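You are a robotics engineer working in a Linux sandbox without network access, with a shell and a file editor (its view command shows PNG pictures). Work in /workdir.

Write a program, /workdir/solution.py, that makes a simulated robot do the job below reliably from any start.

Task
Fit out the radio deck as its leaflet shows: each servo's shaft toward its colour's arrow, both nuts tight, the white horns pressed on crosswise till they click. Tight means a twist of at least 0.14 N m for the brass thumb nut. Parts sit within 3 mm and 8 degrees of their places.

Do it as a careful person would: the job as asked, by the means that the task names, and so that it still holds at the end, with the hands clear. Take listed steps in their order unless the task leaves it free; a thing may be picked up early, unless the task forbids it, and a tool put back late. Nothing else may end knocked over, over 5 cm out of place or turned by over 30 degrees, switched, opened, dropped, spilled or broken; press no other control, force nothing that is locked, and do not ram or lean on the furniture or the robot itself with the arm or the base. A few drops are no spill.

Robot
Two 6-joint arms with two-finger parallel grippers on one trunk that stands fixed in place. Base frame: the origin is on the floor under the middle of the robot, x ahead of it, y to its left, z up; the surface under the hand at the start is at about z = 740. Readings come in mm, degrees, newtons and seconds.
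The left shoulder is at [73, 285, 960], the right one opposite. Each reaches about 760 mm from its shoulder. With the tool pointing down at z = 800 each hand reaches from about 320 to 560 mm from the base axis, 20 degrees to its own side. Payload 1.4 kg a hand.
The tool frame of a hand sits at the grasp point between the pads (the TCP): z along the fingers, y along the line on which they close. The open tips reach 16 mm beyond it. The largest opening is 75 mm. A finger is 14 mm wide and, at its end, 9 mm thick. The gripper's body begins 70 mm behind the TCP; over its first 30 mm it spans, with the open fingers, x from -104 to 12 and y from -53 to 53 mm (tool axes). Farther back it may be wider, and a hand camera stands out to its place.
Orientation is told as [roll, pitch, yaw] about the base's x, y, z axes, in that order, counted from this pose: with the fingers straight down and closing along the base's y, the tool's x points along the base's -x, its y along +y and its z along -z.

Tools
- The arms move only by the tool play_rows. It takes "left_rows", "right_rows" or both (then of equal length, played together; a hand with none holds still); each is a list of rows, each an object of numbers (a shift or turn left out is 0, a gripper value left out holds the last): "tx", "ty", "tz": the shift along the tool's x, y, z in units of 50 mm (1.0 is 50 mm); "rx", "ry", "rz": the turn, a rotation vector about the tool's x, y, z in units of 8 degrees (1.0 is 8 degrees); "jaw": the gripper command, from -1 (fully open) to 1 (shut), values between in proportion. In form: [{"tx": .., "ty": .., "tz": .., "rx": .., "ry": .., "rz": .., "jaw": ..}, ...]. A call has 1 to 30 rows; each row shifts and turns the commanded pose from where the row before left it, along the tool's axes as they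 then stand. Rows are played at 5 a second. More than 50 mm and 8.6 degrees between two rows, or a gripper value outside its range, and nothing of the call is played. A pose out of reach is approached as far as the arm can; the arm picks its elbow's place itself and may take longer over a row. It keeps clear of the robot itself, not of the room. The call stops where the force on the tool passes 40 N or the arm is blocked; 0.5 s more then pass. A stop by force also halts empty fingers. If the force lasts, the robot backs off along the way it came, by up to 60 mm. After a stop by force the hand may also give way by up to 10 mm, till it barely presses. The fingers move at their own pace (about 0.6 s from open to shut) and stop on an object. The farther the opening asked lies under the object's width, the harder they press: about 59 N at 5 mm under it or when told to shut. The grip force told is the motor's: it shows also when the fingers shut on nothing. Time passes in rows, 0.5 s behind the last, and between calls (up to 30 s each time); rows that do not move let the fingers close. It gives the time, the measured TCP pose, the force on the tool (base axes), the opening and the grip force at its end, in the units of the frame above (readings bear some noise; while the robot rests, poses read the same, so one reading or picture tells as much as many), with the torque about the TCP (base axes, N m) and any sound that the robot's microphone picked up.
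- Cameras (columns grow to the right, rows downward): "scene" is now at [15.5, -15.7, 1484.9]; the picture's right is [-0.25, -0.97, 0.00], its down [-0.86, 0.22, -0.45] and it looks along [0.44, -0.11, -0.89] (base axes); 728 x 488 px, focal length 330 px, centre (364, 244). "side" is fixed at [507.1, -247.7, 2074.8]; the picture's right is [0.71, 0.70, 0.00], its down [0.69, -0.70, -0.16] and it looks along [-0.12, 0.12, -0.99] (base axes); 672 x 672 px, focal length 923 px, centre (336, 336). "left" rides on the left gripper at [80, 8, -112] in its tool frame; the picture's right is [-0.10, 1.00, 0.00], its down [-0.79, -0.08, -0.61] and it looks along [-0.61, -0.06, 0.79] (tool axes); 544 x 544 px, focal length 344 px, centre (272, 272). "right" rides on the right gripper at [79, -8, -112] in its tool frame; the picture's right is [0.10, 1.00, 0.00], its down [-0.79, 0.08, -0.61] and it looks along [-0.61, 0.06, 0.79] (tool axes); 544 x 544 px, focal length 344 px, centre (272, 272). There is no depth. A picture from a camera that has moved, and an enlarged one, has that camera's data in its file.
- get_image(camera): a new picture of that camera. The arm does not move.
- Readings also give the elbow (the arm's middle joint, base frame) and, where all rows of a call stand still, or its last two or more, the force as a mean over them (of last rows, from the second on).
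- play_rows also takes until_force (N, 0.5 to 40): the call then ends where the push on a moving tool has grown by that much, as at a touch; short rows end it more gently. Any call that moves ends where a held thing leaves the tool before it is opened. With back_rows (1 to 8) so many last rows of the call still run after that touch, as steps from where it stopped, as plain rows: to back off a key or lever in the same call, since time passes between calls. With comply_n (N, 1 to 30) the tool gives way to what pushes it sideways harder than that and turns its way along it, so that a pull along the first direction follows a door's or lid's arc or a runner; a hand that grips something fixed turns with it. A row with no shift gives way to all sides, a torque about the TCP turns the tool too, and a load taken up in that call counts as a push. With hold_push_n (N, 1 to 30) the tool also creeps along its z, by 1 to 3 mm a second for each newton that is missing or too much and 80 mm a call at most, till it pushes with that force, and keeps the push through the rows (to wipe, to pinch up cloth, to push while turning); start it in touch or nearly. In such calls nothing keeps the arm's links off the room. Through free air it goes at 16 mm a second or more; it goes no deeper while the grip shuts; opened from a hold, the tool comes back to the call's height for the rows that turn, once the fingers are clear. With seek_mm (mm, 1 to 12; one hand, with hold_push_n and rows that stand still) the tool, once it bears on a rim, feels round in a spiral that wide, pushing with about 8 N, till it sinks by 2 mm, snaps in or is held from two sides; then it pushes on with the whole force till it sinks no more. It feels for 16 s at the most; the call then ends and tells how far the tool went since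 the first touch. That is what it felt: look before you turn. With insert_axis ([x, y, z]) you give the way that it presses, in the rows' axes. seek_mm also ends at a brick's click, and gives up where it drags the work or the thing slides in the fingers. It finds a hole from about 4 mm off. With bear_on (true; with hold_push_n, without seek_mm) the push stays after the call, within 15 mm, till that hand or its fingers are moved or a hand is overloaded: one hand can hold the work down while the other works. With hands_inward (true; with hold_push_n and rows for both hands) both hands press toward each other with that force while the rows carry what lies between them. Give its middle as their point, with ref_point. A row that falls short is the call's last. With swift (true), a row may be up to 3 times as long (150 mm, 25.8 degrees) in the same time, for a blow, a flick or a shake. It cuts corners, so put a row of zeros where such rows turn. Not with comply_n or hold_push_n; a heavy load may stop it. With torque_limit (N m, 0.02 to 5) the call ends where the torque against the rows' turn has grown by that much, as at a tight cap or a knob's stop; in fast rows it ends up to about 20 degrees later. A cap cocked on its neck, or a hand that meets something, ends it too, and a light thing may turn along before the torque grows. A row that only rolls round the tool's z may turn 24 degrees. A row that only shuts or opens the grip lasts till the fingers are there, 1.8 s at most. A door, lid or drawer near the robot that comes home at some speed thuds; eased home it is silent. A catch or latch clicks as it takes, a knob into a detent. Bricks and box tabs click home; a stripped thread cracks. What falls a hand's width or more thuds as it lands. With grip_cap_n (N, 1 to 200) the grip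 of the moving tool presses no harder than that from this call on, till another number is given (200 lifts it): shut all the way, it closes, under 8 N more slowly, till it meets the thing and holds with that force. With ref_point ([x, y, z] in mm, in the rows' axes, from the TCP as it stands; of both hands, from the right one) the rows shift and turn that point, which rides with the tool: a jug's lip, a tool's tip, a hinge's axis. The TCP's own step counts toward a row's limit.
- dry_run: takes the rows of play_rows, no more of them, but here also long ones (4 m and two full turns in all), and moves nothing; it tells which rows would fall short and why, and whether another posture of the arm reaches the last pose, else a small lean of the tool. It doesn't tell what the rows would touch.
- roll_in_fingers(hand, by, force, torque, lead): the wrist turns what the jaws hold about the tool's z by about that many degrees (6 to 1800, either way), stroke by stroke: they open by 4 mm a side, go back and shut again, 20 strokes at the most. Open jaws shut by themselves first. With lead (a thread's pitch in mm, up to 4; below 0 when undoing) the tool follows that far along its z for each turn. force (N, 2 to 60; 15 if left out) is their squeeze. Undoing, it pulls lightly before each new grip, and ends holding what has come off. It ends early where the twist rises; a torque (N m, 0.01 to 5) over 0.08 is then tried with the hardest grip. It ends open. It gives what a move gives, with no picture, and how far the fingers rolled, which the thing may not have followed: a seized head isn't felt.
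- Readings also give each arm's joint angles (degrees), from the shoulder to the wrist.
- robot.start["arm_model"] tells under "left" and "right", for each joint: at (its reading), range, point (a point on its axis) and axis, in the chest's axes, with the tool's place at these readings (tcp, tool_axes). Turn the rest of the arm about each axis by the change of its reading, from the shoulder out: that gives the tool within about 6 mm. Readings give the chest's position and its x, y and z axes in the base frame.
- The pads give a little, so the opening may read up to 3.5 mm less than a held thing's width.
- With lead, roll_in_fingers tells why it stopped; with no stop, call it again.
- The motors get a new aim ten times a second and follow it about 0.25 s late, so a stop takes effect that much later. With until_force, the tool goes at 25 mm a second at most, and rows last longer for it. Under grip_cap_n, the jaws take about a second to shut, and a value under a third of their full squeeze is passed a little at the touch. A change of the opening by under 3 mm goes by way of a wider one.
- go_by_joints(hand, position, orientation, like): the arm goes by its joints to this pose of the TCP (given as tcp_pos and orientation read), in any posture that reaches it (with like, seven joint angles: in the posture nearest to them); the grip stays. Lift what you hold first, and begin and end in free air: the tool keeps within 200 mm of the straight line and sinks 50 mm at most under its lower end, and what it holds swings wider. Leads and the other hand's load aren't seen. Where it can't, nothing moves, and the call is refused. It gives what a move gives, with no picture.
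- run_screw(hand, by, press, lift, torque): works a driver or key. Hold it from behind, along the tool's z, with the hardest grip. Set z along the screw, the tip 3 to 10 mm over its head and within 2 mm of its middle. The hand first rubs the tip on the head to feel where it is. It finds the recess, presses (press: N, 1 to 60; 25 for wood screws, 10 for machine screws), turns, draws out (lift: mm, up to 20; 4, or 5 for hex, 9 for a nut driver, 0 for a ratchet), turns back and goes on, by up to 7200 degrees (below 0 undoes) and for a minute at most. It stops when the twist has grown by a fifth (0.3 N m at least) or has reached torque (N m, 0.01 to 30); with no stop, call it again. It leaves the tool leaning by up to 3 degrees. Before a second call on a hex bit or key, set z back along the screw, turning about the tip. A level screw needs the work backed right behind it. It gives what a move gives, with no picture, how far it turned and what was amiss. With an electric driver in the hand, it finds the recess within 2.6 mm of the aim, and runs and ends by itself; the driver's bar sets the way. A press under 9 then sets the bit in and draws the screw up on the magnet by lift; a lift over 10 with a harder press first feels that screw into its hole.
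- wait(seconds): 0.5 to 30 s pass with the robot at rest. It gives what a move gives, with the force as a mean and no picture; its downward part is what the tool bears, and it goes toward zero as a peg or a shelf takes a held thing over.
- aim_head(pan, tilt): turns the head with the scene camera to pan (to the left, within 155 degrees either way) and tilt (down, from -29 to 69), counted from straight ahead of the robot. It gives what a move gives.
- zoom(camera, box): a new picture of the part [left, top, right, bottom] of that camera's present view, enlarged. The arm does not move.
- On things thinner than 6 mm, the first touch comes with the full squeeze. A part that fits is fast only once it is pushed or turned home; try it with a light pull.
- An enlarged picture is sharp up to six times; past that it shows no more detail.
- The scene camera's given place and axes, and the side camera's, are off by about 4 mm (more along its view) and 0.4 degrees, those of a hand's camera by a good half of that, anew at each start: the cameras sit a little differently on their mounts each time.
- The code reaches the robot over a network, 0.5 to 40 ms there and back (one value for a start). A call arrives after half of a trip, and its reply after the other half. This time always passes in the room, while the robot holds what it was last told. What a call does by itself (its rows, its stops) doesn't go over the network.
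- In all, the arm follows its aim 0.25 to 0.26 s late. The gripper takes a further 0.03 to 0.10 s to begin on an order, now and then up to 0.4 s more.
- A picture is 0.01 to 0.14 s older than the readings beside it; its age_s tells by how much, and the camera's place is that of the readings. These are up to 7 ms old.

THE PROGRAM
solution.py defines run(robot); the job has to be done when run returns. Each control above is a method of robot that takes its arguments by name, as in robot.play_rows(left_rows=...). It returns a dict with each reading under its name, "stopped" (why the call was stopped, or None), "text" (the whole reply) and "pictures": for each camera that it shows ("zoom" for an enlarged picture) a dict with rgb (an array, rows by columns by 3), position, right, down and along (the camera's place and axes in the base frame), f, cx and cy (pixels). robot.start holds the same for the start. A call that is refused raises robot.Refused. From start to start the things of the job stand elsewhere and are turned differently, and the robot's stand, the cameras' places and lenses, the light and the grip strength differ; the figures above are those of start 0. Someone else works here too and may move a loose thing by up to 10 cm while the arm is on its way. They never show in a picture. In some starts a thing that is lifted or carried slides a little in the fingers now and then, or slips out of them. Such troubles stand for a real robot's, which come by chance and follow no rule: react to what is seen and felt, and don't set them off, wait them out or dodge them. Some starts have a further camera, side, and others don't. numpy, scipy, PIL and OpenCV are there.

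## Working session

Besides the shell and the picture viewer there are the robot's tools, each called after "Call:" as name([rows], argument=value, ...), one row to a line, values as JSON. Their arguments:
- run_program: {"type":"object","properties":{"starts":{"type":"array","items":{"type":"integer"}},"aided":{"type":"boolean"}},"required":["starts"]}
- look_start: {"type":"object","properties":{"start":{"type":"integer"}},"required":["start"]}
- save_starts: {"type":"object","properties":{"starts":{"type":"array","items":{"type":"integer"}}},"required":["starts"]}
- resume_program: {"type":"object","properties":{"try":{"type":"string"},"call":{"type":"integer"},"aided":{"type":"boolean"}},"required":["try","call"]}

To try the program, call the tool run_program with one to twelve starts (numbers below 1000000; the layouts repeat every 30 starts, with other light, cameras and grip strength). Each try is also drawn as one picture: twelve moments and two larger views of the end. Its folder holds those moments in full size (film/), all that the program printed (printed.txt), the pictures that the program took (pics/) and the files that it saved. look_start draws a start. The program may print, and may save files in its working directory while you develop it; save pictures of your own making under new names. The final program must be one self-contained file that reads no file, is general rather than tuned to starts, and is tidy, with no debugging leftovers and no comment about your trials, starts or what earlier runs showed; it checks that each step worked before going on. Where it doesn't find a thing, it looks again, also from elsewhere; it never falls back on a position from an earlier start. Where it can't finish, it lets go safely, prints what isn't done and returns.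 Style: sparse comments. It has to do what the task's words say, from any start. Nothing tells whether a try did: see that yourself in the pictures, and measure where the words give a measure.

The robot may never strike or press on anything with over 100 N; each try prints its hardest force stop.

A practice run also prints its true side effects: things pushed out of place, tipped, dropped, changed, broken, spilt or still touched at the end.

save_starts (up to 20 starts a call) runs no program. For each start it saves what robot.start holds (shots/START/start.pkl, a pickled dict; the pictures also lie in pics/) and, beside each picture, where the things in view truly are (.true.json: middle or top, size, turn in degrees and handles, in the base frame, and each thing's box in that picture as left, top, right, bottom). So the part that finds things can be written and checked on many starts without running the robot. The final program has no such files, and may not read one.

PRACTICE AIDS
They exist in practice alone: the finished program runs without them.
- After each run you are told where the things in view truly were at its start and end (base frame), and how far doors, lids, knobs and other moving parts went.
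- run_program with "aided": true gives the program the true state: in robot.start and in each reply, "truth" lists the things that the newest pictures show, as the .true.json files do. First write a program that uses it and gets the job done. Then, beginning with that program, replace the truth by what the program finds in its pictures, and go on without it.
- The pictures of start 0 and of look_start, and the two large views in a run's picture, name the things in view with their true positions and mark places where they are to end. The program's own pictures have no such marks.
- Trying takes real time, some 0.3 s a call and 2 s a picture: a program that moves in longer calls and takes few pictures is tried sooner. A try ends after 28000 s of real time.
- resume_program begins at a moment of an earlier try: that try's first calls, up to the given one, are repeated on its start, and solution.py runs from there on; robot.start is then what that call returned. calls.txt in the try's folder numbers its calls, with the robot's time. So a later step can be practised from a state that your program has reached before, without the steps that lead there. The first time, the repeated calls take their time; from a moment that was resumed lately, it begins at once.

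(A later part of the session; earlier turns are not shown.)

```bash
cd /workdir; cat src/g_parts.py src/h_bench.py
```

```text
# ---------------------------------------------------------------- parts and how to hold them

LEANS = (-38, *range(-35, 55, 5))


class Grasp:
    """The hand's poses in the part's frame: entry before the fingers shut, tool once the part lies flat between them.

    The fingers reach down to tip and bear at the height pinch. Only a plain grasp is exact enough to fit a part with."""

    def __init__(self, base, width, tip, pinch, cost=0.0, lean=0, roll=0, along=0, skew=0):
        sin = lambda degrees: np.sin(np.radians(abs(degrees)))
        self.width, self.span, self.lean = width, width * (1 + 2.2 * sin(skew) + sin(roll) / 4), lean
        self.plain, self.grazing = not (roll or along or skew), tip < 1
        self.cost = cost + min((lean / 12) ** 2, abs(lean) / 6) + abs(roll) / 3 + abs(along) / 6 + abs(skew) / 15
        R = turn(Y, -lean) @ DOWN
        tips = np.outer(np.arange(-15, 15, 0.25), X) + (0, 0, tip + 6.5 * sin(lean))
        x, _, z = ((pinch * Z - tips) @ R).T
        on_pad = np.minimum.reduce([-z, 5.5 - x, 0.72 * (x + 6.5 - z), 4 + 0 * z])
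        tips = tips[np.argmax(on_pad - 0.05 * abs(x))] + along * X
        self.tool = base @ frame(tips - 16 * R[:, 2], R)
        lift = max(0, (width / 2 + 6) * sin(roll) - (tip - 2)) * (roll != 0)
        self.entry = base @ flat(yaw=skew) @ frame(tips + lift * Z, turn(X, roll) @ R) @ flat(z=-16)
        self.sound = tip + lift + width / 2 * sin(roll) < pinch


def grasps(yaws, width, tip, pinch, cost=0.0, alongs=(0,), deep=None, skews=()):
    """All ways to take an upright part by one pair of sides; slanted ones take it lower down, at deep."""
    found = [Grasp(flat(yaw=yaw), width, deep if roll and deep else tip, pinch, cost, lean, roll, along)
             for yaw in yaws for lean in LEANS for roll in (0, -8, 8, -16, 16, -25, 25, -35, 35)
             for along in alongs if not roll or lean % 10 == 0]
    found += [Grasp(flat(yaw=yaw), width, tip, pinch, cost, lean, 0, along, skew)
              for yaw in yaws for lean in LEANS for skew in skews for along in (0, -5, 5)]
    return [grasp for grasp in found if grasp.sound]


class Kind:
    """patch: the colour by which it is first noticed, that patch's size, and how far it may lie from the middle.

    rests: turns (axis, degrees) that lay it on another side. pinches: (axis, height, width) to take it by from there."""

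    def __init__(self, name, shape, bulk, ways, period, patch, rests, pinches, count=1):
        self.name, self.shape, self.bulk, self.period = name, shape, bulk, period
        self.patch, self.pinches, self.count = patch, pinches, count
        self.rests = [np.eye(3)] + [turn(*rest) for rest in rests]
        self.ups = np.array([R[2] @ turn(Z, yaw) for R in self.rests for yaw in range(0, 360, period)])
        self.grasps = sorted(ways, key=lambda grasp: grasp.cost)
        self.corners = np.vstack([solid.points for solid in bulk])
        self.wire = np.vstack([wire(solid, 3) for solid in bulk])
        self.radius = norm(self.corners[:, :2]).max()

    def foot(self, T):
        return apply(T, self.corners)[:, 2].min()

    def height(self, T):
        return np.ptp(apply(T, self.corners)[:, 2])

    def laid(self, R, P):
        """Its pose when turned by R and resting over the point P."""
        T = frame(P - R @ self.shape[0].middle, R)
        return raised(T, P[2] - self.foot(T))

    def settling(self, R):
        """By how many degrees it tips when let go turned by R, and how far from upright it then rests."""
        up = self.ups[np.argmax(self.ups @ R[2])]
        return np.degrees(np.arccos(np.clip([up @ R[2], up[2]], -1, 1)))

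    def levelled(self, T):
        """Takes out a slight tilt from the nearest way to rest."""
        up = T[:3, :3] @ self.ups[np.argmax(self.ups @ T[2, :3])]
        return frame(T[:3, 3], turn(np.cross(up, Z), np.degrees(1)) @ T[:3, :3]) if up[2] > 0.994 else T

    def lying_grasps(self, pose):
        ways, itself = [], Obstacles([], [(solid, pose) for solid in self.bulk])
        for axis, z, width in self.pinches:
            y, middle = pose[:3, :3] @ axis, apply(pose, (0, 0, z))
            y[2] *= abs(y[2]) > 0.35
            if abs(y[2]) < 0.6:
                x, height = np.cross(y, Z), middle[2] - self.foot(pose)
                R = np.array([x, y, np.cross(x, y)])
                base = inv(pose) @ frame(middle, R.T / norm(R)) @ flat(z=-height)
                ways += [Grasp(base @ flat(yaw=yaw), width, max(0, height - depth), height, cost, lean)
                         for yaw in (0, 180) for lean in LEANS for cost, depth in ((0, 7), (3, 3))[:1 + (height > 7)]]
        return sorted((grasp for grasp in ways if itself.finger_gap(pose @ grasp.entry, grasp.width + 6) > 0),
                      key=lambda grasp: grasp.cost)


LENGTHWAYS, CROSSWAYS = (0, 180), (90, -90)
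SERVO_GRASPS = grasps(CROSSWAYS, 20, 27, 33, alongs=(0, -10, 10), deep=20) + grasps(LENGTHWAYS, 40, 28.5, 33, 1.5)
SERVOS = {colour: Kind(colour + " servo", servo_shape(colour),
                       [block(20, 40, 0, 36.5), block(18, 54, 24, 27.5), block(12, 12, 36, 46, y=10)],
                       SERVO_GRASPS, 360, (colour, 40, 22),
                       [(Y, 90), (Y, -90), (X, 74), (X, -74)], [(X, 20, 20), (Y, 25.8, 54)]) for colour in SLOTS}
BOX_GRASPS = grasps(LENGTHWAYS, 24, 11, 20, alongs=(0, -14, 14)) + grasps(CROSSWAYS, 48, 11, 20, 0.5)
RECEIVER, BATTERY = (Kind(name, box_shape(colour), [block(48, 24, 0, 24)], BOX_GRASPS, 180, patch,
                          [(X, 90), (Y, 90), (X, 180)], [(X, 12, 48), (Y, 12, 24), (Z, 12, 24)])
                     for name, colour, patch in (("receiver", "grey", ("white", 28, 16)), ("battery", "blue", ("blue", 44, 24))))
STRAP = Kind("strap", strap_shape(), [block(16, 116, 0, 6), block(16, 28, 6, 14)],
             grasps(CROSSWAYS, 16, 2.5, 10, alongs=(0, -9, 9)) + grasps(LENGTHWAYS, 28, 7.5, 12, 2), 180, ("black", 45, 50),
             [(Y, 90), (Y, 180)], [(X, 7, 16), (Y, 14, 28), (Z, 7, 14)])
NUT = Kind("nut", nut_shape(), [prism(disc(11, n=8), 0, 10)], grasps(range(0, 360, 15), 21.4, 2, 7), 15, ("yellow", 22, 10),
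           [(X, 90)], [(X, 5, 21.4), (Y, 5, 21.4)], 2)
HORN = Kind("horn", horn_shape(), [prism(mirrored([(1, 6.1), (18, 3.2)]), 0, 9.5)],
            grasps(CROSSWAYS, 36, 2, 7.7) + grasps(LENGTHWAYS, 12.2, 2, 7, 2.5, skews=(-54, -36, -18, 18, 36, 54)),
            180, ("white", 18, 12), [(X, 90), (X, 180)], [(X, 7.7, 36), (Y, 6, 12.2)], 3)
KINDS = [*SERVOS.values(), BATTERY, RECEIVER, STRAP, NUT, HORN]


class Part:
    def __init__(self, kind, pose):
        self.kind, self.pose, self.fitted = kind, pose, False
        self.tried = []

    @property
    def upright(self):
        return tilt_of(self.pose) < 7

    @property
    def middle(self):
        return apply(self.pose, self.kind.shape[0].middle)

    @property
    def grasps(self):
        return self.kind.grasps if self.upright else self.kind.lying_grasps(self.pose)


class Place:
    """pose: in the deck's frame. A part meets the rim that high above it, and is surely in that deep under the rim."""

    def __init__(self, name, kind, pose, rim, deep):
        self.name, self.kind, self.pose, self.rim, self.deep = name, kind, pose, rim, deep
        self.part, self.done, self.height = None, False, rim - 3


def places():
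    """In the leaflet's order."""
    return [*(Place(f"{colour} servo", SERVOS[colour], flat(x, 0, DECK_TOP - 25.3, 90 - 90 * side), 25.3, 3.5)
              for colour, (x, side) in SLOTS.items()),
            Place("receiver", RECEIVER, flat(BED_X, BED_Y, DECK_TOP), 6, 3.5),
            Place("battery", BATTERY, flat(BED_X, -BED_Y, DECK_TOP), 6, 3.5),
            Place("strap", STRAP, flat(BED_X, 0, DECK_TOP + 24), 14, 3.5),
            *(Place(f"nut by the {name}", NUT, flat(BED_X, side * STUD_Y, DECK_TOP + 30), 8, 1.5)
              for name, side in (("receiver", 1), ("battery", -1))),
            *(Place(f"horn on the {colour} servo", HORN, flat(x, 10 * side, DECK_TOP + 13.8), 7, 2.5)
              for colour, (x, side) in SLOTS.items())]


# ---------------------------------------------------------------- planning and moving about

CRUISE = TABLE + 150
HANDICAP = {"right": 0, "left": 3}
PARKED = {"right": np.array([5.0, -35, 75, 75, 0, 0]), "left": np.array([25.0, -35, 75, 75, 0, 0])}
RELEASES = [(abs(roll) / 6 + abs(lean) / 12, turn(X, roll) @ turn(Y, -lean) @ DOWN)
            for lean in range(-45, 65, 5) for roll in (0, -20, 20, -48, 48) if not roll or abs(lean) in (0, 20)]


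def joint_path(hand, A, B):
    a, b = joints(hand, A), joints(hand, B)
    n = int(np.ceil(max(np.abs(b - a).max() / 7, 1)))
    while True:
        path = [forward(hand, q) for q in np.linspace(a, b, n + 1)]
        steps = np.array([offset(inv(P) @ Q) for P, Q in zip(path, path[1:])])
        if norm(steps[:, :3]).max() < 30 and norm(steps[:, 3:]).max() < 7.5:
            return path[1:]
        n += 1 + n // 5


def paced(path, mm, degrees):
    """The same path, without its first pose, in even steps no longer than these."""
    fine = [path[0]] + [T for A, B in zip(path, path[1:] or path) for T in between(A, B, mm / 4, degrees / 4)]
    steps = np.array([offset(inv(A) @ B) for A, B in zip(fine, fine[1:])])
    gone = np.cumsum(np.maximum(norm(steps[:, :3]) / mm, norm(steps[:, 3:]) / degrees))
    return [fine[k + 1] for k in np.searchsorted(gone, np.arange(1, gone[-1]))] + [path[-1]]


def above(T, z):
    return raised(T, max(0.0, z - T[2, 3]))


def fall(kind, grasp, R):
    """How far a part must be dropped for a hand that is slanted by R to stay off the table."""
    T = kind.laid(R @ grasp.tool[:3, :3].T, np.zeros(3)) @ grasp.tool
    finger = FINGER_WIRE + (0, grasp.width / 2 + 5, 0)
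    return max(0, 9 - apply(T, HAND_WIRE)[:, 2].min(), 1 - apply(T, [finger, finger * (1, -1, 1)])[..., 2].min())


class Bench:
    """What is known of the workplace, and safe ways through it."""

    def __init__(self, robot):
        self.robot = robot
        self.arms = [Arm(robot, "right"), Arm(robot, "left")]
        self.room = self.deck = self.hint = None
        self.parts, self.deck_lost = [], False

    def loose(self):
        return [part for part in self.parts if not part.fitted and all(part is not arm.part for arm in self.arms)]

    def things(self, *without):
        things = [] if self.deck is None else [*((solid, self.room) for solid in FITTINGS),
                                               *((solid, self.deck) for solid in DECK_BULK)]
        carried = [arm.part for arm in self.arms]
        return things + [(solid, part.pose) for part in self.parts if part not in (*without, *carried)
                         for solid in part.kind.bulk]

    def obstacles(self, *without):
        walls = [] if self.deck is None else [(solid, self.room) for solid in WALLS]
        return Obstacles(STAND + [(SURFACE, flat(z=TABLE))] + walls, self.things(*without))

    @staticmethod
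    def gaps(arm, T, opening, obstacles):
        """The room around the fingers and around the rest; the robot shuns its own body by the motors' readings."""
        checks = [(obstacles, T)] + ([(BODY, arm.command(T))] if T[0, 3] < 310 else [])
        fingers = min(things.finger_gap(P, opening) for things, P in checks)
        return fingers, min(things.arm_gap(arm.hand, P) for things, P in checks) if fingers > -3 else fingers

    def strain(self, arm, T, opening, obstacles, slack=0.0):
        """How awkward it is to bring the hand down to T."""
        room = leeway(joints(arm.hand, T)) + slack
        if room < 2 or leeway(joints(arm.hand, above(T, CRUISE))) + slack < 0:
            return np.inf
        fingers, rest = np.add(self.gaps(arm, raised(T, 2), opening, obstacles), (slack / 3, slack))
        if fingers < 1.2 or rest < 4:
            return np.inf
        return max(0, 10 - room) / 3 + max(0, 3.5 - fingers) * 2 + max(0, 15 - rest) ** 2 / 10

    def route(self, arm, T, opening):
        """Up, across and down. A load stays low, so that it has not far to fall."""
        start, obstacles, hand = arm.pose, self.obstacles(), arm.hand
        level, load = CRUISE, np.zeros((1, 3))
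        if arm.part is not None:
            load = apply(arm.held, arm.part.kind.wire)
            hang = max(P[2, 3] - apply(P, load)[:, 2].min() for P in (start, T))
            level = TABLE + hang + 12 + max([10] + [part.kind.height(part.pose) for part in self.loose()])

        def gap(P):
            return min(14, *self.gaps(arm, P, opening, obstacles), obstacles.gap(apply(P, load)).min())

        def clear_height(P):
            best = gap(P), P[2, 3]
            for Q in (raised(P, lift) for lift in range(12, 130, 12)):
                if best[0] < 14 and leeway(joints(hand, Q)) > -3 and (room := gap(Q)) > min(best[0] + 2, 13.9):
                    best = room, Q[2, 3]
            return best[1]

        inward = np.array([380.0, 0.35 * BASE[hand][1], 0.0])
        best = -np.inf, None
        for pulls in (*itertools.product((0, 0.25), repeat=2), *itertools.product((0.1, 0.6), repeat=2)):
            A, B = above(start, level), above(T, level)
            A2, B2 = (shifted(P, (inward - P[:3, 3]) * (pull, pull, 0)) for P, pull in zip((A, B), pulls))
            if min(leeway(joints(hand, P)) for P in (A2, B2)) < -3:
                continue
            path = [above(P, level) for P in [A] + between(A, A2, 25) + joint_path(hand, A2, B2) + between(B2, B, 25)]
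            path = [above(P, z) for P, z in zip(path, maximum_filter1d([clear_height(P) for P in path], 3))]
            path = [forward(hand, np.clip(joints(hand, P), LOWEST, HIGHEST)) for P in path]
            gaps = [gap(P) for P in path]
            worth = min(gaps) - min(12, gaps[0], gaps[-1]) - 1e-3 * len(path)
            if worth > best[0]:
                best = worth, path
            if worth > -1:
                break
        if best[1] is None:
            raise Trouble("no way for the arm")
        path = paced([start, *best[1], T], *((35, 7) if arm.part is None else (16, 5)))
        return path[:-2] + paced([start, *path][-3:], 12, 4)

    def travel(self, arm, T, opening=None):
        for other in self.arms:
            if other is not arm:
                self.park(other)
        arm.parked = False
        arm.sync()
        arm.follow(self.route(arm, T, max(arm.width, opening or 0)), opening)

    def park(self, arm):
        if not arm.parked:
            arm.follow(self.route(arm, forward(arm.hand, PARKED[arm.hand]), arm.width))
            arm.parked = True

    def riders(self, part):
        """The smaller parts that lie on this one."""
        return [other for other in self.loose() if other.kind.radius < part.kind.radius
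                and other.middle[2] > part.middle[2] - 3 and norm(other.middle - part.middle) < part.kind.radius + 25
                and min(solid.gap(apply(inv(part.pose), np.r_[other.middle[:2], part.middle[2]])) for solid in part.kind.bulk) < 5]

    def ways_to_take(self, arm, part, grasps, limit):
        obstacles = self.obstacles(part, *self.riders(part))
        for grasp in grasps:
            if grasp.cost + HANDICAP[arm.hand] > limit():
                return
            T = part.pose @ grasp.entry
            cost, opening = min((self.strain(arm, T, grasp.span + play, obstacles) + extra, grasp.span + play)
                                for play, extra in ((14, 0), (7, 1)))
            if cost < np.inf:
                cost += sum(3 / (1 + norm(offset(inv(grasp.entry) @ other.entry)) / 15) for other in part.tried)
                yield cost + grasp.cost + HANDICAP[arm.hand], grasp, opening

    def plan_direct(self, part, goals):
        """The cheapest (cost, arm, grasp, opening, goal) that takes the part straight to a goal."""
        best, obstacles, known = [np.inf], self.obstacles(part), {}
        grasps = [grasp for grasp in part.kind.grasps if grasp.plain and part.upright]
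        for arm in self.arms:
            for cost, grasp, opening in self.ways_to_take(arm, part, grasps, lambda: best[0]):
                for goal in goals:
                    T = goal @ grasp.tool
                    key = arm.hand, *T[:3].round(1).ravel(), grasp.width
                    if key not in known:
                        twist = abs(joints(arm.hand, T)[5]) / 120
                        known[key] = self.strain(arm, T, grasp.width + 5, obstacles) + twist
                    if cost + known[key] < best[0]:
                        best = [cost + known[key], arm, grasp, opening, goal]
        return best

    def plan_take(self, part):
        best, grasps = [np.inf], part.grasps
        for arm in self.arms:
            for cost, grasp, opening in self.ways_to_take(arm, part, grasps, lambda: best[0]):
                if cost < best[0]:
                    best = [cost, arm, grasp, opening]
        return best

    def free_spots(self, part):
        """Places on the table with room around them, the roomy and handy ones first."""
        (x0, y0), (x1, y1) = WORK_AREA + np.outer((1, -1), (1, 1)) * (part.kind.radius + 20)
        grid = apply(self.room, [(x, y, 0) for x in np.arange(x0, x1, 15) for y in np.arange(y0, y1, 15)])
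        points = self.obstacles(part).points
        room = np.array([norm(points[:, :2] - p[:2]).min() for p in grid]) - part.kind.radius
        on_deck = DECK_BULK[0].gap(apply(inv(self.deck), grid + (0, 0, 3))) < 0
        worth = np.minimum(room, 45) - norm(grid[:, :2] - (420, -150)) / 15
        return [grid[i] for i in np.argsort(-worth) if room[i] > 10 and not on_deck[i]]

    def plan_rest(self, arm, part, grasp, goals):
        """The cheapest (cost, pose) to stand the part so that it can be taken again, straight to a goal if given."""
        obstacles, best = self.obstacles(part), [np.inf, None]
        onward = [(other, g) for other in self.arms for g in part.kind.grasps if g.plain and g.lean % 10 == 0]
        onward = [(cost, other, g) for other, g in onward if (cost := g.cost + HANDICAP[other.hand] + min(
            (self.strain(other, goal @ g.tool, g.width + 5, obstacles) for goal in goals[::1 + len(goals) // 9]),
            default=0)) < np.inf]
        onward = sorted(onward, key=lambda way: way[0])[:6]
        for rank, spot in enumerate(self.free_spots(part)):
            if not onward or rank / 10 + onward[0][0] > best[0]:
                break
            for yaw in range(0, 360, 30):
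                P = flat(*spot, yaw)
                cost = rank / 10 + self.strain(arm, P @ grasp.tool, grasp.width + 10, obstacles)
                if cost + onward[0][0] < best[0]:
                    cost += min(extra + self.strain(other, P @ g.tool, g.width + 14, obstacles)
                                + max(0, 25 - leeway(joints(other.hand, P @ g.tool))) / 20 for extra, other, g in onward)
                    if cost < best[0]:
                        best = [cost, P]
        return best

    def plan_laying(self, arm, part, grasp, R, spots):
        """The cheapest (cost, pose) to lay the part down with the hand slanted by R."""
        obstacles, best, rise = self.obstacles(part), (np.inf, None), fall(part.kind, grasp, R) * Z
        for (rank, spot), yaw in itertools.product(enumerate(spots), range(0, 360, 30)):
            if rank / 10 < best[0] - 2:
                P = part.kind.laid(turn(Z, yaw) @ R @ grasp.tool[:3, :3].T, spot + rise)
                cost = rank / 10 + self.strain(arm, P @ grasp.tool, grasp.width + 10, obstacles)
                best = min(best, (cost, P), key=lambda plan: plan[0])
        return best

    def plan_righting(self, part):
        """The cheapest (cost, way to take, pose) to turn a lying part onto its foot, or else a side nearer to it."""
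        grasps, spots, options, best = part.grasps, self.free_spots(part)[:60:3], [], (np.inf, None, None)
        for arm in self.arms:
            for (cost, grasp, opening), (extra, R) in itertools.product(
                    self.ways_to_take(arm, part, grasps, lambda: np.inf), RELEASES):
                tip, tilt = part.kind.settling(R @ grasp.tool[:3, :3].T)
                if tip < (26 if tilt < 1 else 20) and (drop := fall(part.kind, grasp, R)) < 20:
                    options.append((cost + extra + (tip + tilt + drop) / 3, (arm, grasp, opening), R))
        for cost, way, R in sorted(options, key=lambda option: option[0])[:150]:
            if cost + 2 < best[0]:
                more, pose = self.plan_laying(way[0], part, way[1], R, spots)
                best = min(best, (cost + more, way, pose), key=lambda plan: plan[0])
        return best

    def plan_relay(self, part, goals):
        """The cheapest (cost, way to take, pose) to bring a part to where it is handy."""
        if not part.upright:
            return self.plan_righting(part)
        cost, *way = self.plan_take(part)
        if cost == np.inf:
            return np.inf, None, None
        more, pose = self.plan_rest(way[0], part, way[1], goals)
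        return cost + more, way, pose
```

```bash
cd /workdir; cat src/j_hands.py src/k_job.py
```

```text
# ---------------------------------------------------------------- taking and bringing

class Hands(Eyes):
    def take(self, part, arm, grasp, opening):
        self.learn(arm)
        part.tried.append(grasp)
        rise = part.kind.height(part.pose) + 8
        self.travel(arm, raised(part.pose @ grasp.entry, rise + 12), opening)
        near = [other for other in self.loose() if other is not part and norm(other.middle - part.middle) < other.kind.radius + 55]
        first = self.see_part(arm, part, 20, near)
        if self.strain(arm, part.pose @ grasp.entry, opening, self.obstacles(part), slack=4) > 12:
            raise Trouble(f"there is less room at the {part.kind.name} than it seemed")
        arm.nudge(raised(first @ grasp.entry, rise), 6)
        seen = self.see_part(arm, part, 7)
        if norm(seen[:2, 3] - first[:2, 3]) > 4:
            raise Trouble(f"the {part.kind.name} has moved")
        T = seen @ grasp.entry
        arm.nudge(raised(T, 6), 6)
        if arm.lower(raised(T, -4 * grasp.grazing)) > 5 + 4 * grasp.grazing:
            raise Trouble(f"the fingers do not get down beside the {part.kind.name}")
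        print('  at', offset(inv(T) @ arm.pose))
        arm.grip(0, grip_cap_n=20 if grasp.grazing else 200)
        if not grasp.width - 4 < arm.width < grasp.span + 2:
            raise Trouble(f"the fingers did not close on the {part.kind.name}")
        arm.part, arm.held, arm.grasp = part, inv(grasp.tool), grasp
        arm.follow(between(arm.pose, raised(T, 20), 7))
        self.see_held(arm, guesses=[] if grasp.plain else [inv(grasp.entry)])
        print('  held', arm.width, offset(grasp.tool @ arm.held))

    @staticmethod
    def let_go(arm, play=6, rise=40):
        arm.relax()
        arm.grip(arm.width + 1.5 + play)
        arm.part, T = None, arm.pose
        arm.follow(between(T, shifted(T, -rise * (T[:3, 2] if abs(T[2, 1]) > 0.25 else -Z)), 12))

    def set_down(self, arm, pose, blind=False):
        part = arm.part
        self.travel(arm, raised(pose @ inv(arm.held), 16))
        if not blind:
            self.see_held(arm)
        T = pose @ inv(arm.held)
        arm.nudge(raised(T, 7), 5)
        arm.lower(raised(T, -10 if tilt_of(pose) < 7 and part.kind.foot(pose) < TABLE + 2 else -1.5), 8.5)
        now = arm.pose @ arm.held
        part.pose = flat(*now[:2, 3], TABLE, yaw_of(now))
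        self.let_go(arm, 10)
        if tilt_of(now) > 12:
            self.forget(part)

    def align(self, arm, goal):
        """Brings the held part to a goal given in the deck's frame; gives the deck's pose as seen from there."""
        for attempt in range(4):
            arm.part.pose = arm.pose @ arm.held
            view = arm.look(around(self.deck @ goal, [(0, 0, -5), (0, 0, 25)], 45))
            self.see_held(arm, view)
            D = self.see_deck(arm, view, 4.0)
            miss = offset(inv(D @ goal) @ arm.part.pose)
            print('  miss', miss)
            if norm(miss[:2]) < 1.6 and norm(miss[3:]) < 1.5 or attempt == 3:
                return D
            T = D @ goal @ inv(arm.held)
            arm.nudge(T)
            arm.settle(T, 0.8, 2)

    @staticmethod
    def enter(arm, T, rim, deep):
        """Lowers the tool toward T till it is that deep under the rim; gives False if it lands on the rim."""
        for _ in range(30):
            height, aside = arm.pose[2, 3] - T[2, 3], norm(arm.pose[:2, 3] - T[:2, 3])
            print('    enter', offset(inv(T @ arm.held) @ arm.pose @ arm.held), arm.aim[:3, 3] - arm.read[:3, 3])
            arm.check_hold()
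            if height < rim - deep or arm.clicked:
                return True
            if arm.lead > (9 if height < rim + 2.5 else 12):
                break
            wait = aside > 0.8 and rim + 0.8 < height < rim + 3.5
            arm.creep(T, 0.0 if wait else (1.2 if height < rim + 5 else 2.0) + max(0, 1.5 - arm.lead), 13)
        return False

    def insert(self, arm, goal, rim, deep):
        """Sets the held part into its place, trying a little to each side; gives the place as seen."""
        self.travel(arm, raised(self.deck @ goal @ inv(arm.held), rim + 8))
        arm.clicked = False
        for attempt in range(12):
            if attempt % 2 == 0:
                seat = self.align(arm, raised(goal, rim + 4)) @ goal
            radius = 0.7 * np.sqrt(max(0, attempt - 1))
            T = shifted(seat @ inv(arm.held), (radius * np.cos(2.4 * attempt), radius * np.sin(2.4 * attempt), 0))
            if self.enter(arm, T, rim, deep):
                return seat
            arm.move(raised(T, rim + 7), mm=4)
        raise Trouble(f"the {arm.part.kind.name} does not go in")

    @staticmethod
    def press(arm, seat, most, till=lambda height: height < 0.7):
        """Pushes the held part on down the way it has entered, with a lead of so many mm at most; gives its height."""
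        height = lambda: (arm.pose @ arm.held)[2, 3] - seat[2, 3]
        if not till(height()):
            arm.play(between(arm.aim, raised(arm.read, -height() - 1), 3))
        while arm.lead < most and arm.push < 20 and height() > -3 and not till(height()) and arm.play([raised(arm.aim, -2.5)]):
            print('    press', offset(inv(seat) @ arm.pose @ arm.held), arm.lead, arm.push)
        return height()

    def snap(self, arm, seat):
        """Presses a horn till it clicks. That may come only as the push eases, with the servo then lifted a little."""
        self.press(arm, seat, 35, lambda height: arm.clicked)
        if not arm.clicked:
            arm.relax()
            arm.play(between(arm.aim, raised(arm.read, 12), 3))
        if not arm.clicked:
            raise Trouble("the horn does not click")
        self.press(arm, seat, 6, lambda height: height < 2)

    def see_fitted(self, arm, place, height=0.0):
        """Gives how the part lies from its place, by what one picture shows of both."""
        part, goal = place.part, place.pose
        view = arm.look(around(self.deck @ goal, place.kind.corners, 35))
        seat = self.see_deck(arm, view, 4.0) @ goal
        guess = raised(seat, height)
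        sigma = (0.4, 0.4, 3, 1, 1, 1) if place.kind is NUT else (1.5, 1.5, 1.5, 1.5, 1.5, 3)
        pose, found, _ = sight(view, place.kind.shape, guess, sigma, 3.5,
                               self.screens(view, part) + [(DECK[1:2], inv(view.pose) @ seat @ inv(goal))])
        print('  fitted', place.name, found, offset(inv(seat) @ pose))
        return (offset(inv(seat) @ pose) if found > (0.45 if place.kind is NUT else 0.6) else None), seat


# ---------------------------------------------------------------- the job

NUT_OPENING, PITCH = 34.0, 0.8
TIGHT = 0.3  # N m as read: the leaflet's 0.14, and the wrist's friction with some to spare


def briskly(T):
    """Degrees a row at which the arm still follows a turn about the upright through its fingertips."""
    return np.clip(380 / (norm((T[:3, :3] @ TOOL)[:2]) + 1), 3, 7.6)


def nearest(path, T):
    return int(np.argmin([norm(offset(inv(P) @ T)[3:]) for P in path]))


class Job(Hands):
    def __init__(self, robot):
        super().__init__(robot)
        self.places, self.troubled = places(), False

    def goals(self, kind):
        """The poses that the next part of this kind may end in."""
        place = next(place for place in self.places if place.kind is kind and place.part is None)
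        return [self.deck @ place.pose @ flat(yaw=yaw) for yaw in range(0, 360, kind.period)]

    def relay(self, part, way, pose):
        print('== relay', part.kind.name, way[0].hand, way[1].width, way[1].lean, way[1].plain, offset(part.pose), offset(pose))
        self.take(part, *way)
        self.set_down(way[0], pose)
        part.tried = []

    def make_room(self, part):
        """Moves a neighbour away if it lies on the part, or if that makes the part much easier to take."""
        cost, riders = self.plan_take(part)[0], self.riders(part)
        for other in riders or sorted(self.loose(), key=lambda other: norm(other.middle - part.middle))[1:4]:
            self.parts.remove(other)
            in_the_way = riders or norm(other.middle - part.middle) < 130 and self.plan_take(part)[0] < cost - 8
            self.parts.append(other)
            if in_the_way:
                more, way, pose = self.plan_relay(other, self.goals(other.kind))
                if more < np.inf:
                    self.relay(other, way, pose)
                    return True
        return False

    def fetch(self, kind):
        """Gets such a part into a hand, held so that it can go to its place; gives the arm and the goal."""
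        goals = self.goals(kind)
        for _ in range(8):
            self.survey()
            loose = [part for part in self.loose() if part.kind is kind]
            if not loose:
                raise Trouble(f"no {kind.name} was found")
            (cost, *way), part = min(((self.plan_direct(part, goals), part) for part in loose), key=lambda plan: plan[0][0])
            print('== plan', kind.name, cost, way and (way[0].hand, way[1].width, way[1].lean, way[2]), offset(part.pose))
            if self.riders(part) and self.make_room(part):
                continue
            if cost > 5:
                (more, first, pose), other = min(((self.plan_relay(part, goals), part) for part in loose),
                                                 key=lambda plan: plan[0][0])
                print('== by relay', more)
                if min(cost, more) > 12 and self.make_room(other):
                    continue
                if more + 2 < cost:
                    self.relay(other, first, pose)
                    continue
            if cost == np.inf:
                raise Trouble(f"the {kind.name} cannot be reached")
            self.take(part, *way[:3])
            return way[0], inv(self.deck) @ way[3]
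        raise Trouble(f"the {kind.name} could not be brought to hand")

    def put(self, place):
        """Brings a part to its place and leaves it there; gives the arm that did it."""
        kind = place.kind
        if kind in self.missing() and self.go_and_face(self.arms[0], (self.deck @ place.pose)[:3, 3]):
            miss = self.see_fitted(self.arms[0], place, place.height * (kind is NUT))[0]
            self.unfit(place, miss)
            if kind is NUT and miss is not None and norm(miss[:2]) < 2.5:
                return self.count_in(place, self.parts[-1], place.pose)
        arm, goal = self.fetch(kind)
        seat = self.insert(arm, goal, place.rim, place.deep)
        if kind is NUT:
            self.start_nut(arm, seat)
        elif kind is HORN:
            self.snap(arm, seat)
        elif self.press(arm, seat, 12) > 3:
            raise Trouble(f"the {place.name} sticks")
        self.count_in(place, arm.part, goal)
        self.let_go(arm, 13 if kind is NUT else 6, 25)
        return arm

    def count_in(self, place, part, goal):
        place.part, part.fitted, part.pose = part, True, self.deck @ goal

    def fit(self, place):
        """Puts a part in, and looks, from up to three sides, whether it sits."""
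        arm, seen = self.put(place) if place.part is None else None, None
        for side in (None, *SIDES[:2]):
            if side is not None:
                arm = self.arms[0] if self.go_and_face(self.arms[0], place.part.middle, *side) else None
            miss = arm and self.see_fitted(arm, place)[0]
            if miss is not None:
                seen = miss
                place.done = norm(miss[:2]) < 2.4 and abs(miss[2]) < 2.3 + (place.kind is HORN) and norm(miss[3:]) < 6.5
                if place.done:
                    return
        if place.kind is HORN:
            return print(f"The {place.name} has clicked, but was not seen to sit well.")
        self.unfit(place, seen)
        raise Trouble(f"the {place.name} does not sit in its place")

    def unfit(self, place, miss):
        """Counts the place as empty; a part that was seen there counts as lying loose."""
        if place.part is not None:
            self.forget(place.part)
        if miss is not None:
            self.parts.append(Part(place.kind, place.kind.levelled(self.deck @ place.pose @ step(miss))))
        place.part = None

    def start_nut(self, arm, seat):
        """Presses the nut on its stud and turns it as far as the hold allows."""
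        obstacles = self.obstacles(arm.part)
        path = [raised(seat, 0.5) @ flat(yaw=-yaw) @ inv(arm.held) for yaw in np.arange(0, 230, 7.5)]
        path = path[:2] + list(itertools.takewhile(lambda T: self.strain(arm, T, NUT_OPENING, obstacles) < 3, path[2:]))
        arm.play(between(arm.aim, arm.command(path[0]), 2))
        arm.play([arm.command(T) for T in paced(path, 20, 0.7 * briskly(path[0]))], torque_limit=0.3)

    def plan_strokes(self, nut):
        """The arm and the hand's poses about the nut that give the longest stroke."""
        obstacles, best = self.obstacles(nut), (0, None, None)
        for arm, lean in itertools.product(self.arms, (0, 10, 20, -10, 30, -20, 40, -30)):
            handicap = 1 + abs(lean) / 30 + (arm.hand == "left") / 2
            if 32 / handicap > best[0]:
                ring = [flat(yaw=-yaw) @ Grasp(frame(), 21.4, 3, 7, lean=lean).tool for yaw in np.arange(0, 360, 7.5)]
                free = [self.strain(arm, flat(*nut.pose[:3, 3]) @ T, NUT_OPENING, obstacles) < 1.5 for T in ring]
                for _, run in itertools.groupby(zip(free * 2, ring * 2), key=lambda pair: pair[0]):
                    stroke = [T for ok, T in run if ok]
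                    if len(stroke) > 2 and len(stroke) / handicap > best[0]:
                        best = len(stroke) / handicap, arm, stroke
        if best[1] is None:
            raise Trouble("no hand can turn the nut")
        return best[1:]

    def screw(self, place, tight):
        """Runs a nut down stroke by stroke: till it is tight, or else till it nearly touches the strap."""
        if place.part is None:
            self.put(place)
        arm, stroke = self.plan_strokes(place.part)
        print('== strokes', arm.hand, len(stroke), tilt_of(stroke[0]))
        self.learn(arm)
        nut, resists, place.done = flat(*place.part.pose[:3, 3] + place.height * Z), place.done, False
        self.travel(arm, raised(nut @ stroke[0], 20), NUT_OPENING)
        for count in range(10 + 550 // len(stroke)):
            miss, seat = self.see_fitted(arm, place, place.height)
            if miss is not None and norm(miss[:2]) < 2.5:
                place.height = miss[2]
            if not tight and place.height < 1.2:
                break
            path = [flat(*apply(seat, place.height * Z)) @ T for T in stroke]
            careful = resists or place.height < 0.7
            self.pinch_nut(arm, place, path[0], careful)
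            place.done = resists and self.wrench(arm, path) and place.height < 2.5
            if not place.done:
                turns = paced(path[nearest(path, arm.pose):], 20, 2 if careful else briskly(path[0]))
                resists = not arm.play([arm.command(T) for T in turns], torque_limit=0.25 if careful else 0.15)
            print('  stroke', careful, place.done, arm.stopped)
            arm.play([arm.read])
            arm.grip(NUT_OPENING)
            if place.done:
                break
            back = path[nearest(path, arm.pose)::-1]
            place.height -= PITCH * len(back) / 48
            arm.follow([raised(T, 3) for T in back[:1]] + paced([raised(T, 6) for T in back], 20, 1.3 * briskly(path[0])))
        else:
            raise Trouble(f"the {place.name} does not come tight")
        arm.follow(between(arm.pose, raised(arm.pose, 30), 12))

    def pinch_nut(self, arm, place, T, hard):
        arm.nudge(raised(T, 1), 5)
        arm.settle(T, 1.0, 3)
        arm.grip(0, grip_cap_n=200 if hard else 40)
        if abs(arm.width - 20.5) > 2.5:
            if place.height > 2.5:
                self.unfit(place, None)
            raise Trouble(f"the fingers did not close on the {place.name}")

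    @staticmethod
    def wrench(arm, path):
        """Twists the nut a little at a time, and reads at rest whether it holds against that."""
        for T in paced(path[:4], 20, 2):
            arm.play([arm.command(T)])
            print('    wrench', arm.twist, offset(inv(arm.read) @ arm.aim))
            if arm.twist > TIGHT:
                return True
        return False

    def recover(self):
        """Brings the hands up, and whatever they hold back to the table."""
        for arm in self.arms:
            part = arm.part
            if part is not None and arm.width > 4:
                arm.move(raised(arm.pose, 30), mm=10)
                pose = self.plan_rest(arm, part, arm.grasp, self.goals(part.kind))[1]
                if pose is None:
                    pose = self.plan_laying(arm, part, arm.grasp, arm.pose[:3, :3], self.free_spots(part)[:90:3])[1]
                self.set_down(arm, pose, blind=True)
            elif not arm.parked:
                if part is not None:
                    part.pose, arm.part = arm.pose @ arm.held, None
                    self.forget(part)
                arm.grip(min(75, arm.width + 8))
                arm.move(above(arm.pose, CRUISE), mm=15)
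        self.troubled = False
        if self.parts:
            self.relocate_deck()

    def persist(self, action, *arguments):
        for tries_left in range(9, -1, -1):
            try:
                if self.troubled:
                    self.recover()
                return action(*arguments)
            except Trouble as trouble:
                print('TROUBLE', trouble)
                self.troubled = True
                if not tries_left:
                    raise

    def work(self):
        self.persist(self.locate_deck)
        self.persist(self.learn, self.arms[0])
        self.persist(self.locate_holder)
        self.persist(self.survey)
        print('== room', offset(self.room), offset(self.deck), self.arms[0].errors)
        for place in self.places[:6]:
            self.persist(self.fit, place)
        first, second = self.places[6:8]
        # One nut alone would lever the strap up, so the first waits just above it.
        for place, tight in ((first, False), (second, True), (first, True), (second, True)):
            self.persist(self.screw, place, tight)
        for place in self.places[8:]:
            self.persist(self.fit, place)

    def withdraw(self):
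        for arm in self.arms:
            self.persist(self.park, arm)


def run(robot):
    job = Job(robot)
    for stage in (job.work, job.withdraw):
        try:
            stage()
        except Trouble as trouble:
            print("Stopped:", trouble)
    undone = [place.name for place in job.places if not place.done]
    print("Not done: " + ", ".join(undone) if undone else "The radio deck is fitted out.")
```

```bash
cd /workdir; cat src/i_find.py
```

```text
# ---------------------------------------------------------------- finding things

def sight(view, shape, guess, sigma, reach, screens=(), axes=np.eye(3), spin=None):
    """Finds a shape within reach (mm) of a pose in the room, and with spin (degrees) also turned that far."""
    T0 = inv(view.pose) @ guess
    if spin is None:
        fits = [fit_edges(view, shape, T0, sigma, reach, screens, axes=axes)]
    else:
        fits = [fit_edges(view, shape, T, sigma, max(1.5, reach / 8), screens, axes=axes)
                for T in search(view, shape, T0, reach, spin, axes)]
    T, found, H = max(fits, key=lambda fit: fit[1])
    return view.pose @ T, found, H


def sight_resting(view, kind, guess, reach, spin, screens, rise=3.0, sway=0.7):
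    """Finds a part that rests on something, and so mostly slides about and turns."""
    sway = max(sway, 2.5 * (tilt_of(guess) > 7))
    T, found, _ = sight(view, kind.shape, guess, (3, 3, rise, sway, sway, 5), reach, screens, guess[:3, :3].T, spin)
    return kind.levelled(T), found


def moved(shape, T):
    return [Solid(apply(T, solid.points), solid.colour, solid.mark) for solid in shape]


def covered(view, screens, margin):
    """The pixels behind these shapes, or within margin (px) of them."""
    mask = np.zeros(view.rgb.shape[:2], np.uint8)
    for shape, T in screens:
        for solid in shape:
            P = apply(T, solid.points)
            if P[:, 2].max() > 20:
                P = apply(T, wire(solid, 20))
                cv2.fillConvexPoly(mask, cv2.convexHull(view.pixels(P[P[:, 2] > 15]).astype(np.int32)), 1)
    return cv2.dilate(mask, np.ones((2 * margin + 1,) * 2)) > 0


def colour_masks(view, table=None):
    """How much each pixel has of which colour, judged against the grey table; table: where that is."""
    L = np.log(view.smooth ** 2 / 255 + 8)
    light = L.mean(-1)
    if table is None:
        table = np.ptp(L, axis=-1) <= np.median(np.ptp(L, axis=-1))
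    grey = np.median(L[table], axis=0)
    r, g, b = np.moveaxis(L - grey, -1, 0)
    warm, sunny = r - g, g - b
    pale = np.hypot(warm, sunny) < 0.25
    plain = np.where(table & pale & (light > grey.mean() - 0.5), light, grey.mean())
    above_usual = light - cv2.medianBlur((plain * 40).astype(np.uint8), 51) / 40
    narrow = cv2.morphologyEx(np.maximum(light, light - above_usual), cv2.MORPH_TOPHAT, np.ones((27, 27)))
    return {"red": (warm > 0.5) & (np.abs(sunny) < 0.5 * warm), "green": (warm < -0.35) & (sunny > 0),
            "blue": (sunny < -0.35) & (warm < 0.1), "yellow": (sunny > 0.55) & (np.abs(warm) < 0.5 * sunny),
            "brown": (sunny > 0.2) & (warm > 0.5 * sunny), "black": pale & (above_usual < -0.55),
            "white": pale * np.clip(narrow / 0.2 - 0.2, 0, 1.5)}


def blobs(mask, size, least, most):
    """The middles of patches about size pixels across, the fullest first."""
    share = cv2.GaussianBlur(mask.astype(np.float32), (0, 0), size / 3)
    peaks = (share >= cv2.dilate(share, np.ones((int(size * 0.7) | 1,) * 2))) & (share > least)
    v, u = np.nonzero(peaks)
    return np.c_[u, v][np.argsort(-share[v, u])[:most]]


def facing(P, yaw, lean, distance):
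    """A pose of the hand whose camera sees P, that far ahead of the fingers."""
    R = turn((0, 0, 1), yaw) @ turn((0, 1, 0), -lean) @ DOWN
    return frame(P - R @ (50 - 0.27 * distance, 0, distance), R)


def around(T, points, margin):
    return np.vstack([apply(T, points) + (x, y, 0) for x in (-margin, margin) for y in (-margin, margin)])


def in_sight(view, points, screens=()):
    """The share of these points that the picture shows."""
    P = apply(inv(view.pose), points)
    seen = view.inside(view.pixels(P), 3) & (P[:, 2] > 0)
    for shape, T in (*view.screens, *screens):
        seen &= ~hidden(P, shape, T, 1.0)
    return seen.mean()


def scale_at(view, z):
    """Pixels per mm at that height, in the upper half of the picture."""
    return view.f / (view.pose[2, 3] - z) * 0.9


PATCH = flat(BED_X, -BED_Y, DECK_TOP)
DECK_FACE = moved([DECK[2], DECK[1], *DECK[3:10]], inv(PATCH))


def find_deck(view):
    """Starts from the blue patch, and allows for an arm that is still some degrees off."""
    mask = colour_masks(view)["blue"] & ~covered(view, view.screens, 2)
    for uv in blobs(mask, 22 * scale_at(view, TABLE + DECK_TOP), 0.4, 4):
        for T in search(view, DECK_FACE, inv(view.pose) @ frame(view.ground(uv, TABLE + DECK_TOP)), 10, 180, keep=2):
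            D, found, H = sight(view, DECK, view.pose @ T @ inv(PATCH), (10, 10, 12, 3, 3, 5), 12)
            if found > 0.8 and in_sight(view, apply(D, wire(DECK[1]))) > 0.5 and tilt_of(D) < 12:
                return D, H
    return None, None


FIRST_LOOKOUTS = [flat(x, y, z) @ frame(R=turn((0, 1, 0), -lean) @ DOWN) for x, y, z, lean in (
    (330, -180, 1000, 0), (400, -200, 1000, 15), (260, -100, 1000, 0), (300, -270, 1000, 0), (380, -50, 1020, 20))]
SIDES = ((0, 5), (55, 0), (20, 30), (-55, 0), (-20, -12))


class Eyes(Bench):
    def screens(self, view, *without):
        """What may hide other things in this picture."""
        camera = inv(view.pose)
        return [(part.kind.shape, camera @ part.pose) for part in self.parts
                if part not in without and norm(part.pose[:3, 3] - view.pose[:3, 3]) < 330]

    def bare_deck(self):
        """The deck without the marks that its parts cover."""
        bodies = [(part.kind.bulk[0], inv(part.pose) @ self.deck) for part in self.parts if part.fitted]
        return [solid for solid in DECK if not (solid.mark and any(body.gap(apply(T, solid.middle)) < 2 for body, T in bodies))]

    def see_deck_with_parts(self, view, reach, spin):
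        fitted = [part for part in self.parts if part.fitted]
        shape = self.bare_deck() + [solid for part in fitted for solid in moved(part.kind.shape, inv(self.deck) @ part.pose)]
        return sight(view, shape, self.deck, (9, 9, 6, 2, 2, 3), reach, self.screens(view, *fitted), spin=spin)

    def see_deck(self, arm, view, reach=6.0):
        sigma = np.array([1, 1, 0.7, 0.25, 0.25, 0.3]) * reach
        fit = sight(view, self.bare_deck(), self.deck, sigma, reach, self.screens(view))
        if fit[1] < 0.7:
            fit = max(fit, self.see_deck_with_parts(view, 3 * reach, reach), key=lambda fit: fit[1])
        D, found, H = fit
        self.deck_lost = found < 0.6
        if self.deck_lost:
            raise Trouble("the deck is not where it was")
        arm.sightings.append((arm.q, inv(view.pose) @ D, H, None))
        if reach < 5 and found > 0.7 and abs(yaw_of(inv(self.deck) @ D)) > 1.8:
            self.move_deck(D)
        return D

    def move_deck(self, D):
        D = flat(*D[:2, 3], TABLE, yaw_of(D))
        for part in self.parts:
            part.pose = D @ inv(self.deck) @ part.pose if part.fitted else part.pose
        self.deck, self.deck_lost = D, False

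    def relocate_deck(self):
        for side, (reach, spin) in zip(SIDES, [(12, 4)] + [(110, 45)] * 4):
            if self.deck_lost and self.go_and_face(self.arms[0], apply(self.deck, (0, 0, DECK_TOP)), *side, (220, 300)):
                D, found, _ = self.see_deck_with_parts(self.arms[0].look(), reach, spin)
                if found > 0.7:
                    self.move_deck(D)

    def see_part(self, arm, part, reach, company=()):
        """Gives the part's pose as seen, and moves it there along with its company."""
        kind = part.kind
        view = arm.look(np.vstack([around(one.pose, one.kind.corners, reach) for one in (part, *company)]))
        pose, found = sight_resting(view, kind, part.pose, reach, min(reach, kind.period / 2), self.screens(view, part))
        if found < 0.7:
            self.forget(part)
            raise Trouble(f"the {kind.name} is not where it was")
        shift = pose[:3, 3] - part.pose[:3, 3]
        part.pose = raised(pose, kind.foot(part.pose) - kind.foot(pose))
        for other in company:
            guess, screens = shifted(other.pose, shift * (0.5, 0.5, 1)), self.screens(view, other)
            if in_sight(view, apply(guess, other.kind.wire), screens) > 0.75:
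                T, found = sight_resting(view, other.kind, guess, reach, 10, screens)
                if found < 0.45:
                    self.forget(other)
                    raise Trouble(f"the {other.kind.name} is not where it was")
                if found > 0.75:
                    other.pose = raised(T, other.kind.foot(other.pose) - other.kind.foot(T))
        return pose

    def see_held(self, arm, view=None, guesses=()):
        """Between the pads a part mostly slides and swings in their plane."""
        part, axes = arm.part, arm.held[:3, :3].T[:, [2, 0, 1]]
        loose, tight = (2, 2, 0.6, 2, 1, 2), (0.7, 0.7, 0.1, 0.3, 0.1, 1.0)
        found = 0
        if view is not None:
            pose, found, _ = sight(view, part.kind.shape, arm.pose @ arm.held, tight, 3, axes=axes)
        if found < 0.75:
            view = arm.look(around(arm.pose @ arm.held, part.kind.corners, 8))
            for spin, held in itertools.product((None, 25), (arm.held, *guesses)):
                if found < 0.85:
                    T, share, _ = sight(view, part.kind.shape, arm.pose @ held, loose, 12 if spin else 3, axes=axes, spin=spin)
                    if share > found + 0.03:
                        pose, found = T, share
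        if found < 0.55:
            raise Trouble(f"the {part.kind.name} is not in the fingers as it was")
        arm.held, part.pose = inv(arm.pose) @ pose, pose

    def go_and_face(self, arm, P, twist=0, lean=5, distances=(150, 220, 300)):
        """Brings the hand's camera to where it sees P, as near to the given side as there is room."""
        obstacles = self.obstacles()
        bearing = np.degrees(np.arctan2(*(P - BASE[arm.hand])[1::-1]))
        for distance, more, share in itertools.product(distances, (0, 15, 30, -15), (1, 0.4)):
            T = facing(P, bearing + twist * share, lean + more, distance)
            if T[2, 3] > CRUISE - 20 and self.strain(arm, T, 75, obstacles) < 1:
                self.travel(arm, T, 75)
                return True
        return False

    def spot_deck(self, arm):
        view = arm.look()
        D, H = find_deck(view)
        if D is not None:
            arm.sightings.append((arm.q, inv(view.pose) @ D, H, None))
            self.deck = calibrate(arm, D if self.deck is None else self.deck, arm is self.arms[0])
        return D is not None

    def locate_deck(self):
        arm = self.arms[0]
        for T in [None] + FIRST_LOOKOUTS:
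            if T is not None:
                self.travel(arm, T, 75)
            if self.spot_deck(arm):
                self.room = flat(*self.deck[:2, 3] + (195, 95), TABLE)
                return
        raise Trouble("the deck was not found")

    def learn(self, arm):
        """Looks at the deck from several sides, to learn how far the arm lies from its readings."""
        if arm.mounted and len(arm.sightings) >= 3:
            return
        for side in SIDES:
            if self.go_and_face(arm, apply(self.deck, (0, 0, DECK_TOP)), *side):
                arm.mounted = arm.mounted or arm.find_mount()
                try:
                    self.see_deck(arm, arm.look(), 16 if len(arm.sightings) < 2 else 8)
                    self.deck = calibrate(arm, self.deck, arm is self.arms[0] and not self.parts)
                except Trouble:
                    self.spot_deck(arm)
        if len(arm.sightings) < 2:
            raise Trouble(f"the {arm.hand} hand's camera does not find the deck")

    def locate_holder(self):
        """The horn holder tells where the walls and the other fittings are."""
        arm = self.arms[0]
        for side, y in zip(SIDES * 2, itertools.cycle((0, -70, 70))):
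            if not self.go_and_face(arm, self.deck[:3, 3] + (200, y, 0), *side, (220, 300)):
                continue
            view = arm.look()
            mask = colour_masks(view)["brown"] & ~covered(view, view.screens, 3)
            mask &= covered(view, [([block(130, 400, 0, 12)], inv(view.pose) @ flat(*self.deck[:3, 3] + (220, -10, 0)))], 0)
            for uv in blobs(mask, 130 * scale_at(view, TABLE), 0.08, 2):
                guess = flat(*view.ground(uv, TABLE + 12)[:2], TABLE)
                T, found, H = sight(view, HOLDER, guess, (5, 5, 2, 0.5, 0.5, 1.5), 60, spin=0)
                if found > 0.7 and in_sight(view, apply(T, wire(HOLDER[1]))) > 0.95:
                    seen = inv(view.pose) @ T
                    arm.sightings.append((arm.q, seen, H, flat(*T[:2, 3], TABLE)))
                    self.deck = calibrate(arm, self.deck, True)
                    self.room = flat(*(arm.pose @ arm.mount @ seen)[:2, 3], TABLE)
                    return
        raise Trouble("the horn holder was not found")

    def forget(self, part):
        self.parts.remove(part)
        self.hint = np.r_[part.middle[:2], TABLE]

    def missing(self):
        return [kind for kind in KINDS if sum(part.kind is kind for part in self.parts) < kind.count]

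    def footings(self, P, margin):
        """The heights at which a thing near P may lie."""
        heights = {TABLE}
        for solid, T in self.things():
            if solid.gap(np.r_[apply(inv(T), P)[:2], solid.middle[2]]) < margin and np.ptp(solid.points[:, :2], axis=0).min() > 14:
                heights.add(apply(T, solid.points)[:, 2].max())
        return sorted(heights)

    def identify(self, arm, kind, whole, uv, thorough):
        """Looks closely whether there is such a part at this place in the picture, and on which side it lies."""
        P, reach = whole.ground(uv, TABLE + 12), kind.patch[2]
        view = arm.look(around(frame(P), [(0, 0, 0)], kind.radius + reach), 90)
        screens, obstacles, heights = self.screens(view), self.obstacles(), self.footings(P, 30 if thorough else 15)
        if kind.count > 1 and STRAP in self.missing():
            heights.append(TABLE + STRAP.height(frame()))

        def judge(guess, z, reach, spin, **freedom):
            T, found = sight_resting(view, kind, guess, reach, spin, screens, **freedom)
            middle, eye = apply(T, kind.shape[0].middle), apply(inv(T), view.pose[:3, 3])
            found -= abs(kind.foot(T) - z) / 100 + 0.1 * (z != self.footings(middle, 0)[-1]) + 0.08 * (eye[2] < 60)
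            T = raised(T, z - kind.foot(T))
            found -= max(0, -obstacles.gap(apply(raised(T, 1), kind.wire)).min()) / 25
            return found * (in_sight(view, apply(T, kind.corners), screens) > 0.7), T, z

        def trials(R, spin):
            return [judge(kind.laid(R, np.r_[whole.ground(uv, z + 0.7 * kind.height(frame(R=R)))[:2], z]), z, reach, spin, rise=1.5)
                    for z in heights]

        best = lambda: max(tried, key=lambda trial: trial[0])
        tried = trials(np.eye(3), kind.period / 2)
        for R, yaw in itertools.product(kind.rests[1:], range(0, 360, 90)):
            if (0 if thorough else 0.55) < best()[0] < 0.9:
                tried += trials(turn(Z, yaw) @ R, 45)
        if thorough and 0.45 < best()[0] < 0.85:
            tried.append(judge(*best()[1:], 8, None, rise=8, sway=20))
        worth, T, _ = best()
        if worth > 0.72:
            self.parts.append(Part(kind, T))
        return worth > 0.72

    def scan(self, arm, thorough):
        """Adds the missing parts that the hand's camera shows."""
        view = arm.look()
        camera, pixels = inv(view.pose), np.indices(view.size).T
        ground = view.ground(pixels, TABLE + 8)[..., :2] - self.room[:2, 3]
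        free = ((ground > WORK_AREA[0]) & (ground < WORK_AREA[1])).all(-1) & ~covered(view, view.screens, 4)
        table = free & ~covered(view, [(DECK, camera @ self.deck)], 3)
        if table.mean() < 0.01:
            return
        masks = colour_masks(view, table)
        for kind in self.missing():
            colour, size = kind.patch[0], kind.patch[1] * scale_at(view, TABLE)
            untried, failures = (free if thorough else table).copy(), 0
            while kind in self.missing() and failures < 2 + 2 * thorough:
                known = [(part.kind.bulk, camera @ part.pose) for part in self.parts
                         if any(solid.colour == colour for solid in part.kind.shape)]
                known.append(([solid for solid in DECK if solid.colour == colour], camera @ self.deck))
                spots = blobs(masks[colour] * (untried & ~covered(view, known, 4)), size, 0.1, 1)
                if not len(spots):
                    break
                if in_sight(view, around(frame(view.ground(spots[0], TABLE + 15)), [(0, 0, 0)], kind.patch[1] / 3)) > 0.7:
                    failures += not self.identify(arm, kind, view, spots[0], thorough)
                untried &= norm(pixels - spots[0]) > 0.7 * size

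    def survey(self):
        """Looks over the table, from more and more sides, till no part is missing."""
        arm = self.arms[0]
        spots = [self.room[:3, 3] + (x, y, 0) for x, y in ((-260, -220), (-90, -220), (-90, 20), (-90, 170), (-260, 100))]
        if self.hint is not None:
            spots = [self.hint] + sorted(spots, key=lambda P: norm(P - self.hint))
        for side in SIDES[:4]:
            for P in spots:
                if self.missing() and self.go_and_face(arm, P, *side, (190, 260, 330)):
                    self.scan(arm, side != SIDES[0] or self.hint is not None)
```

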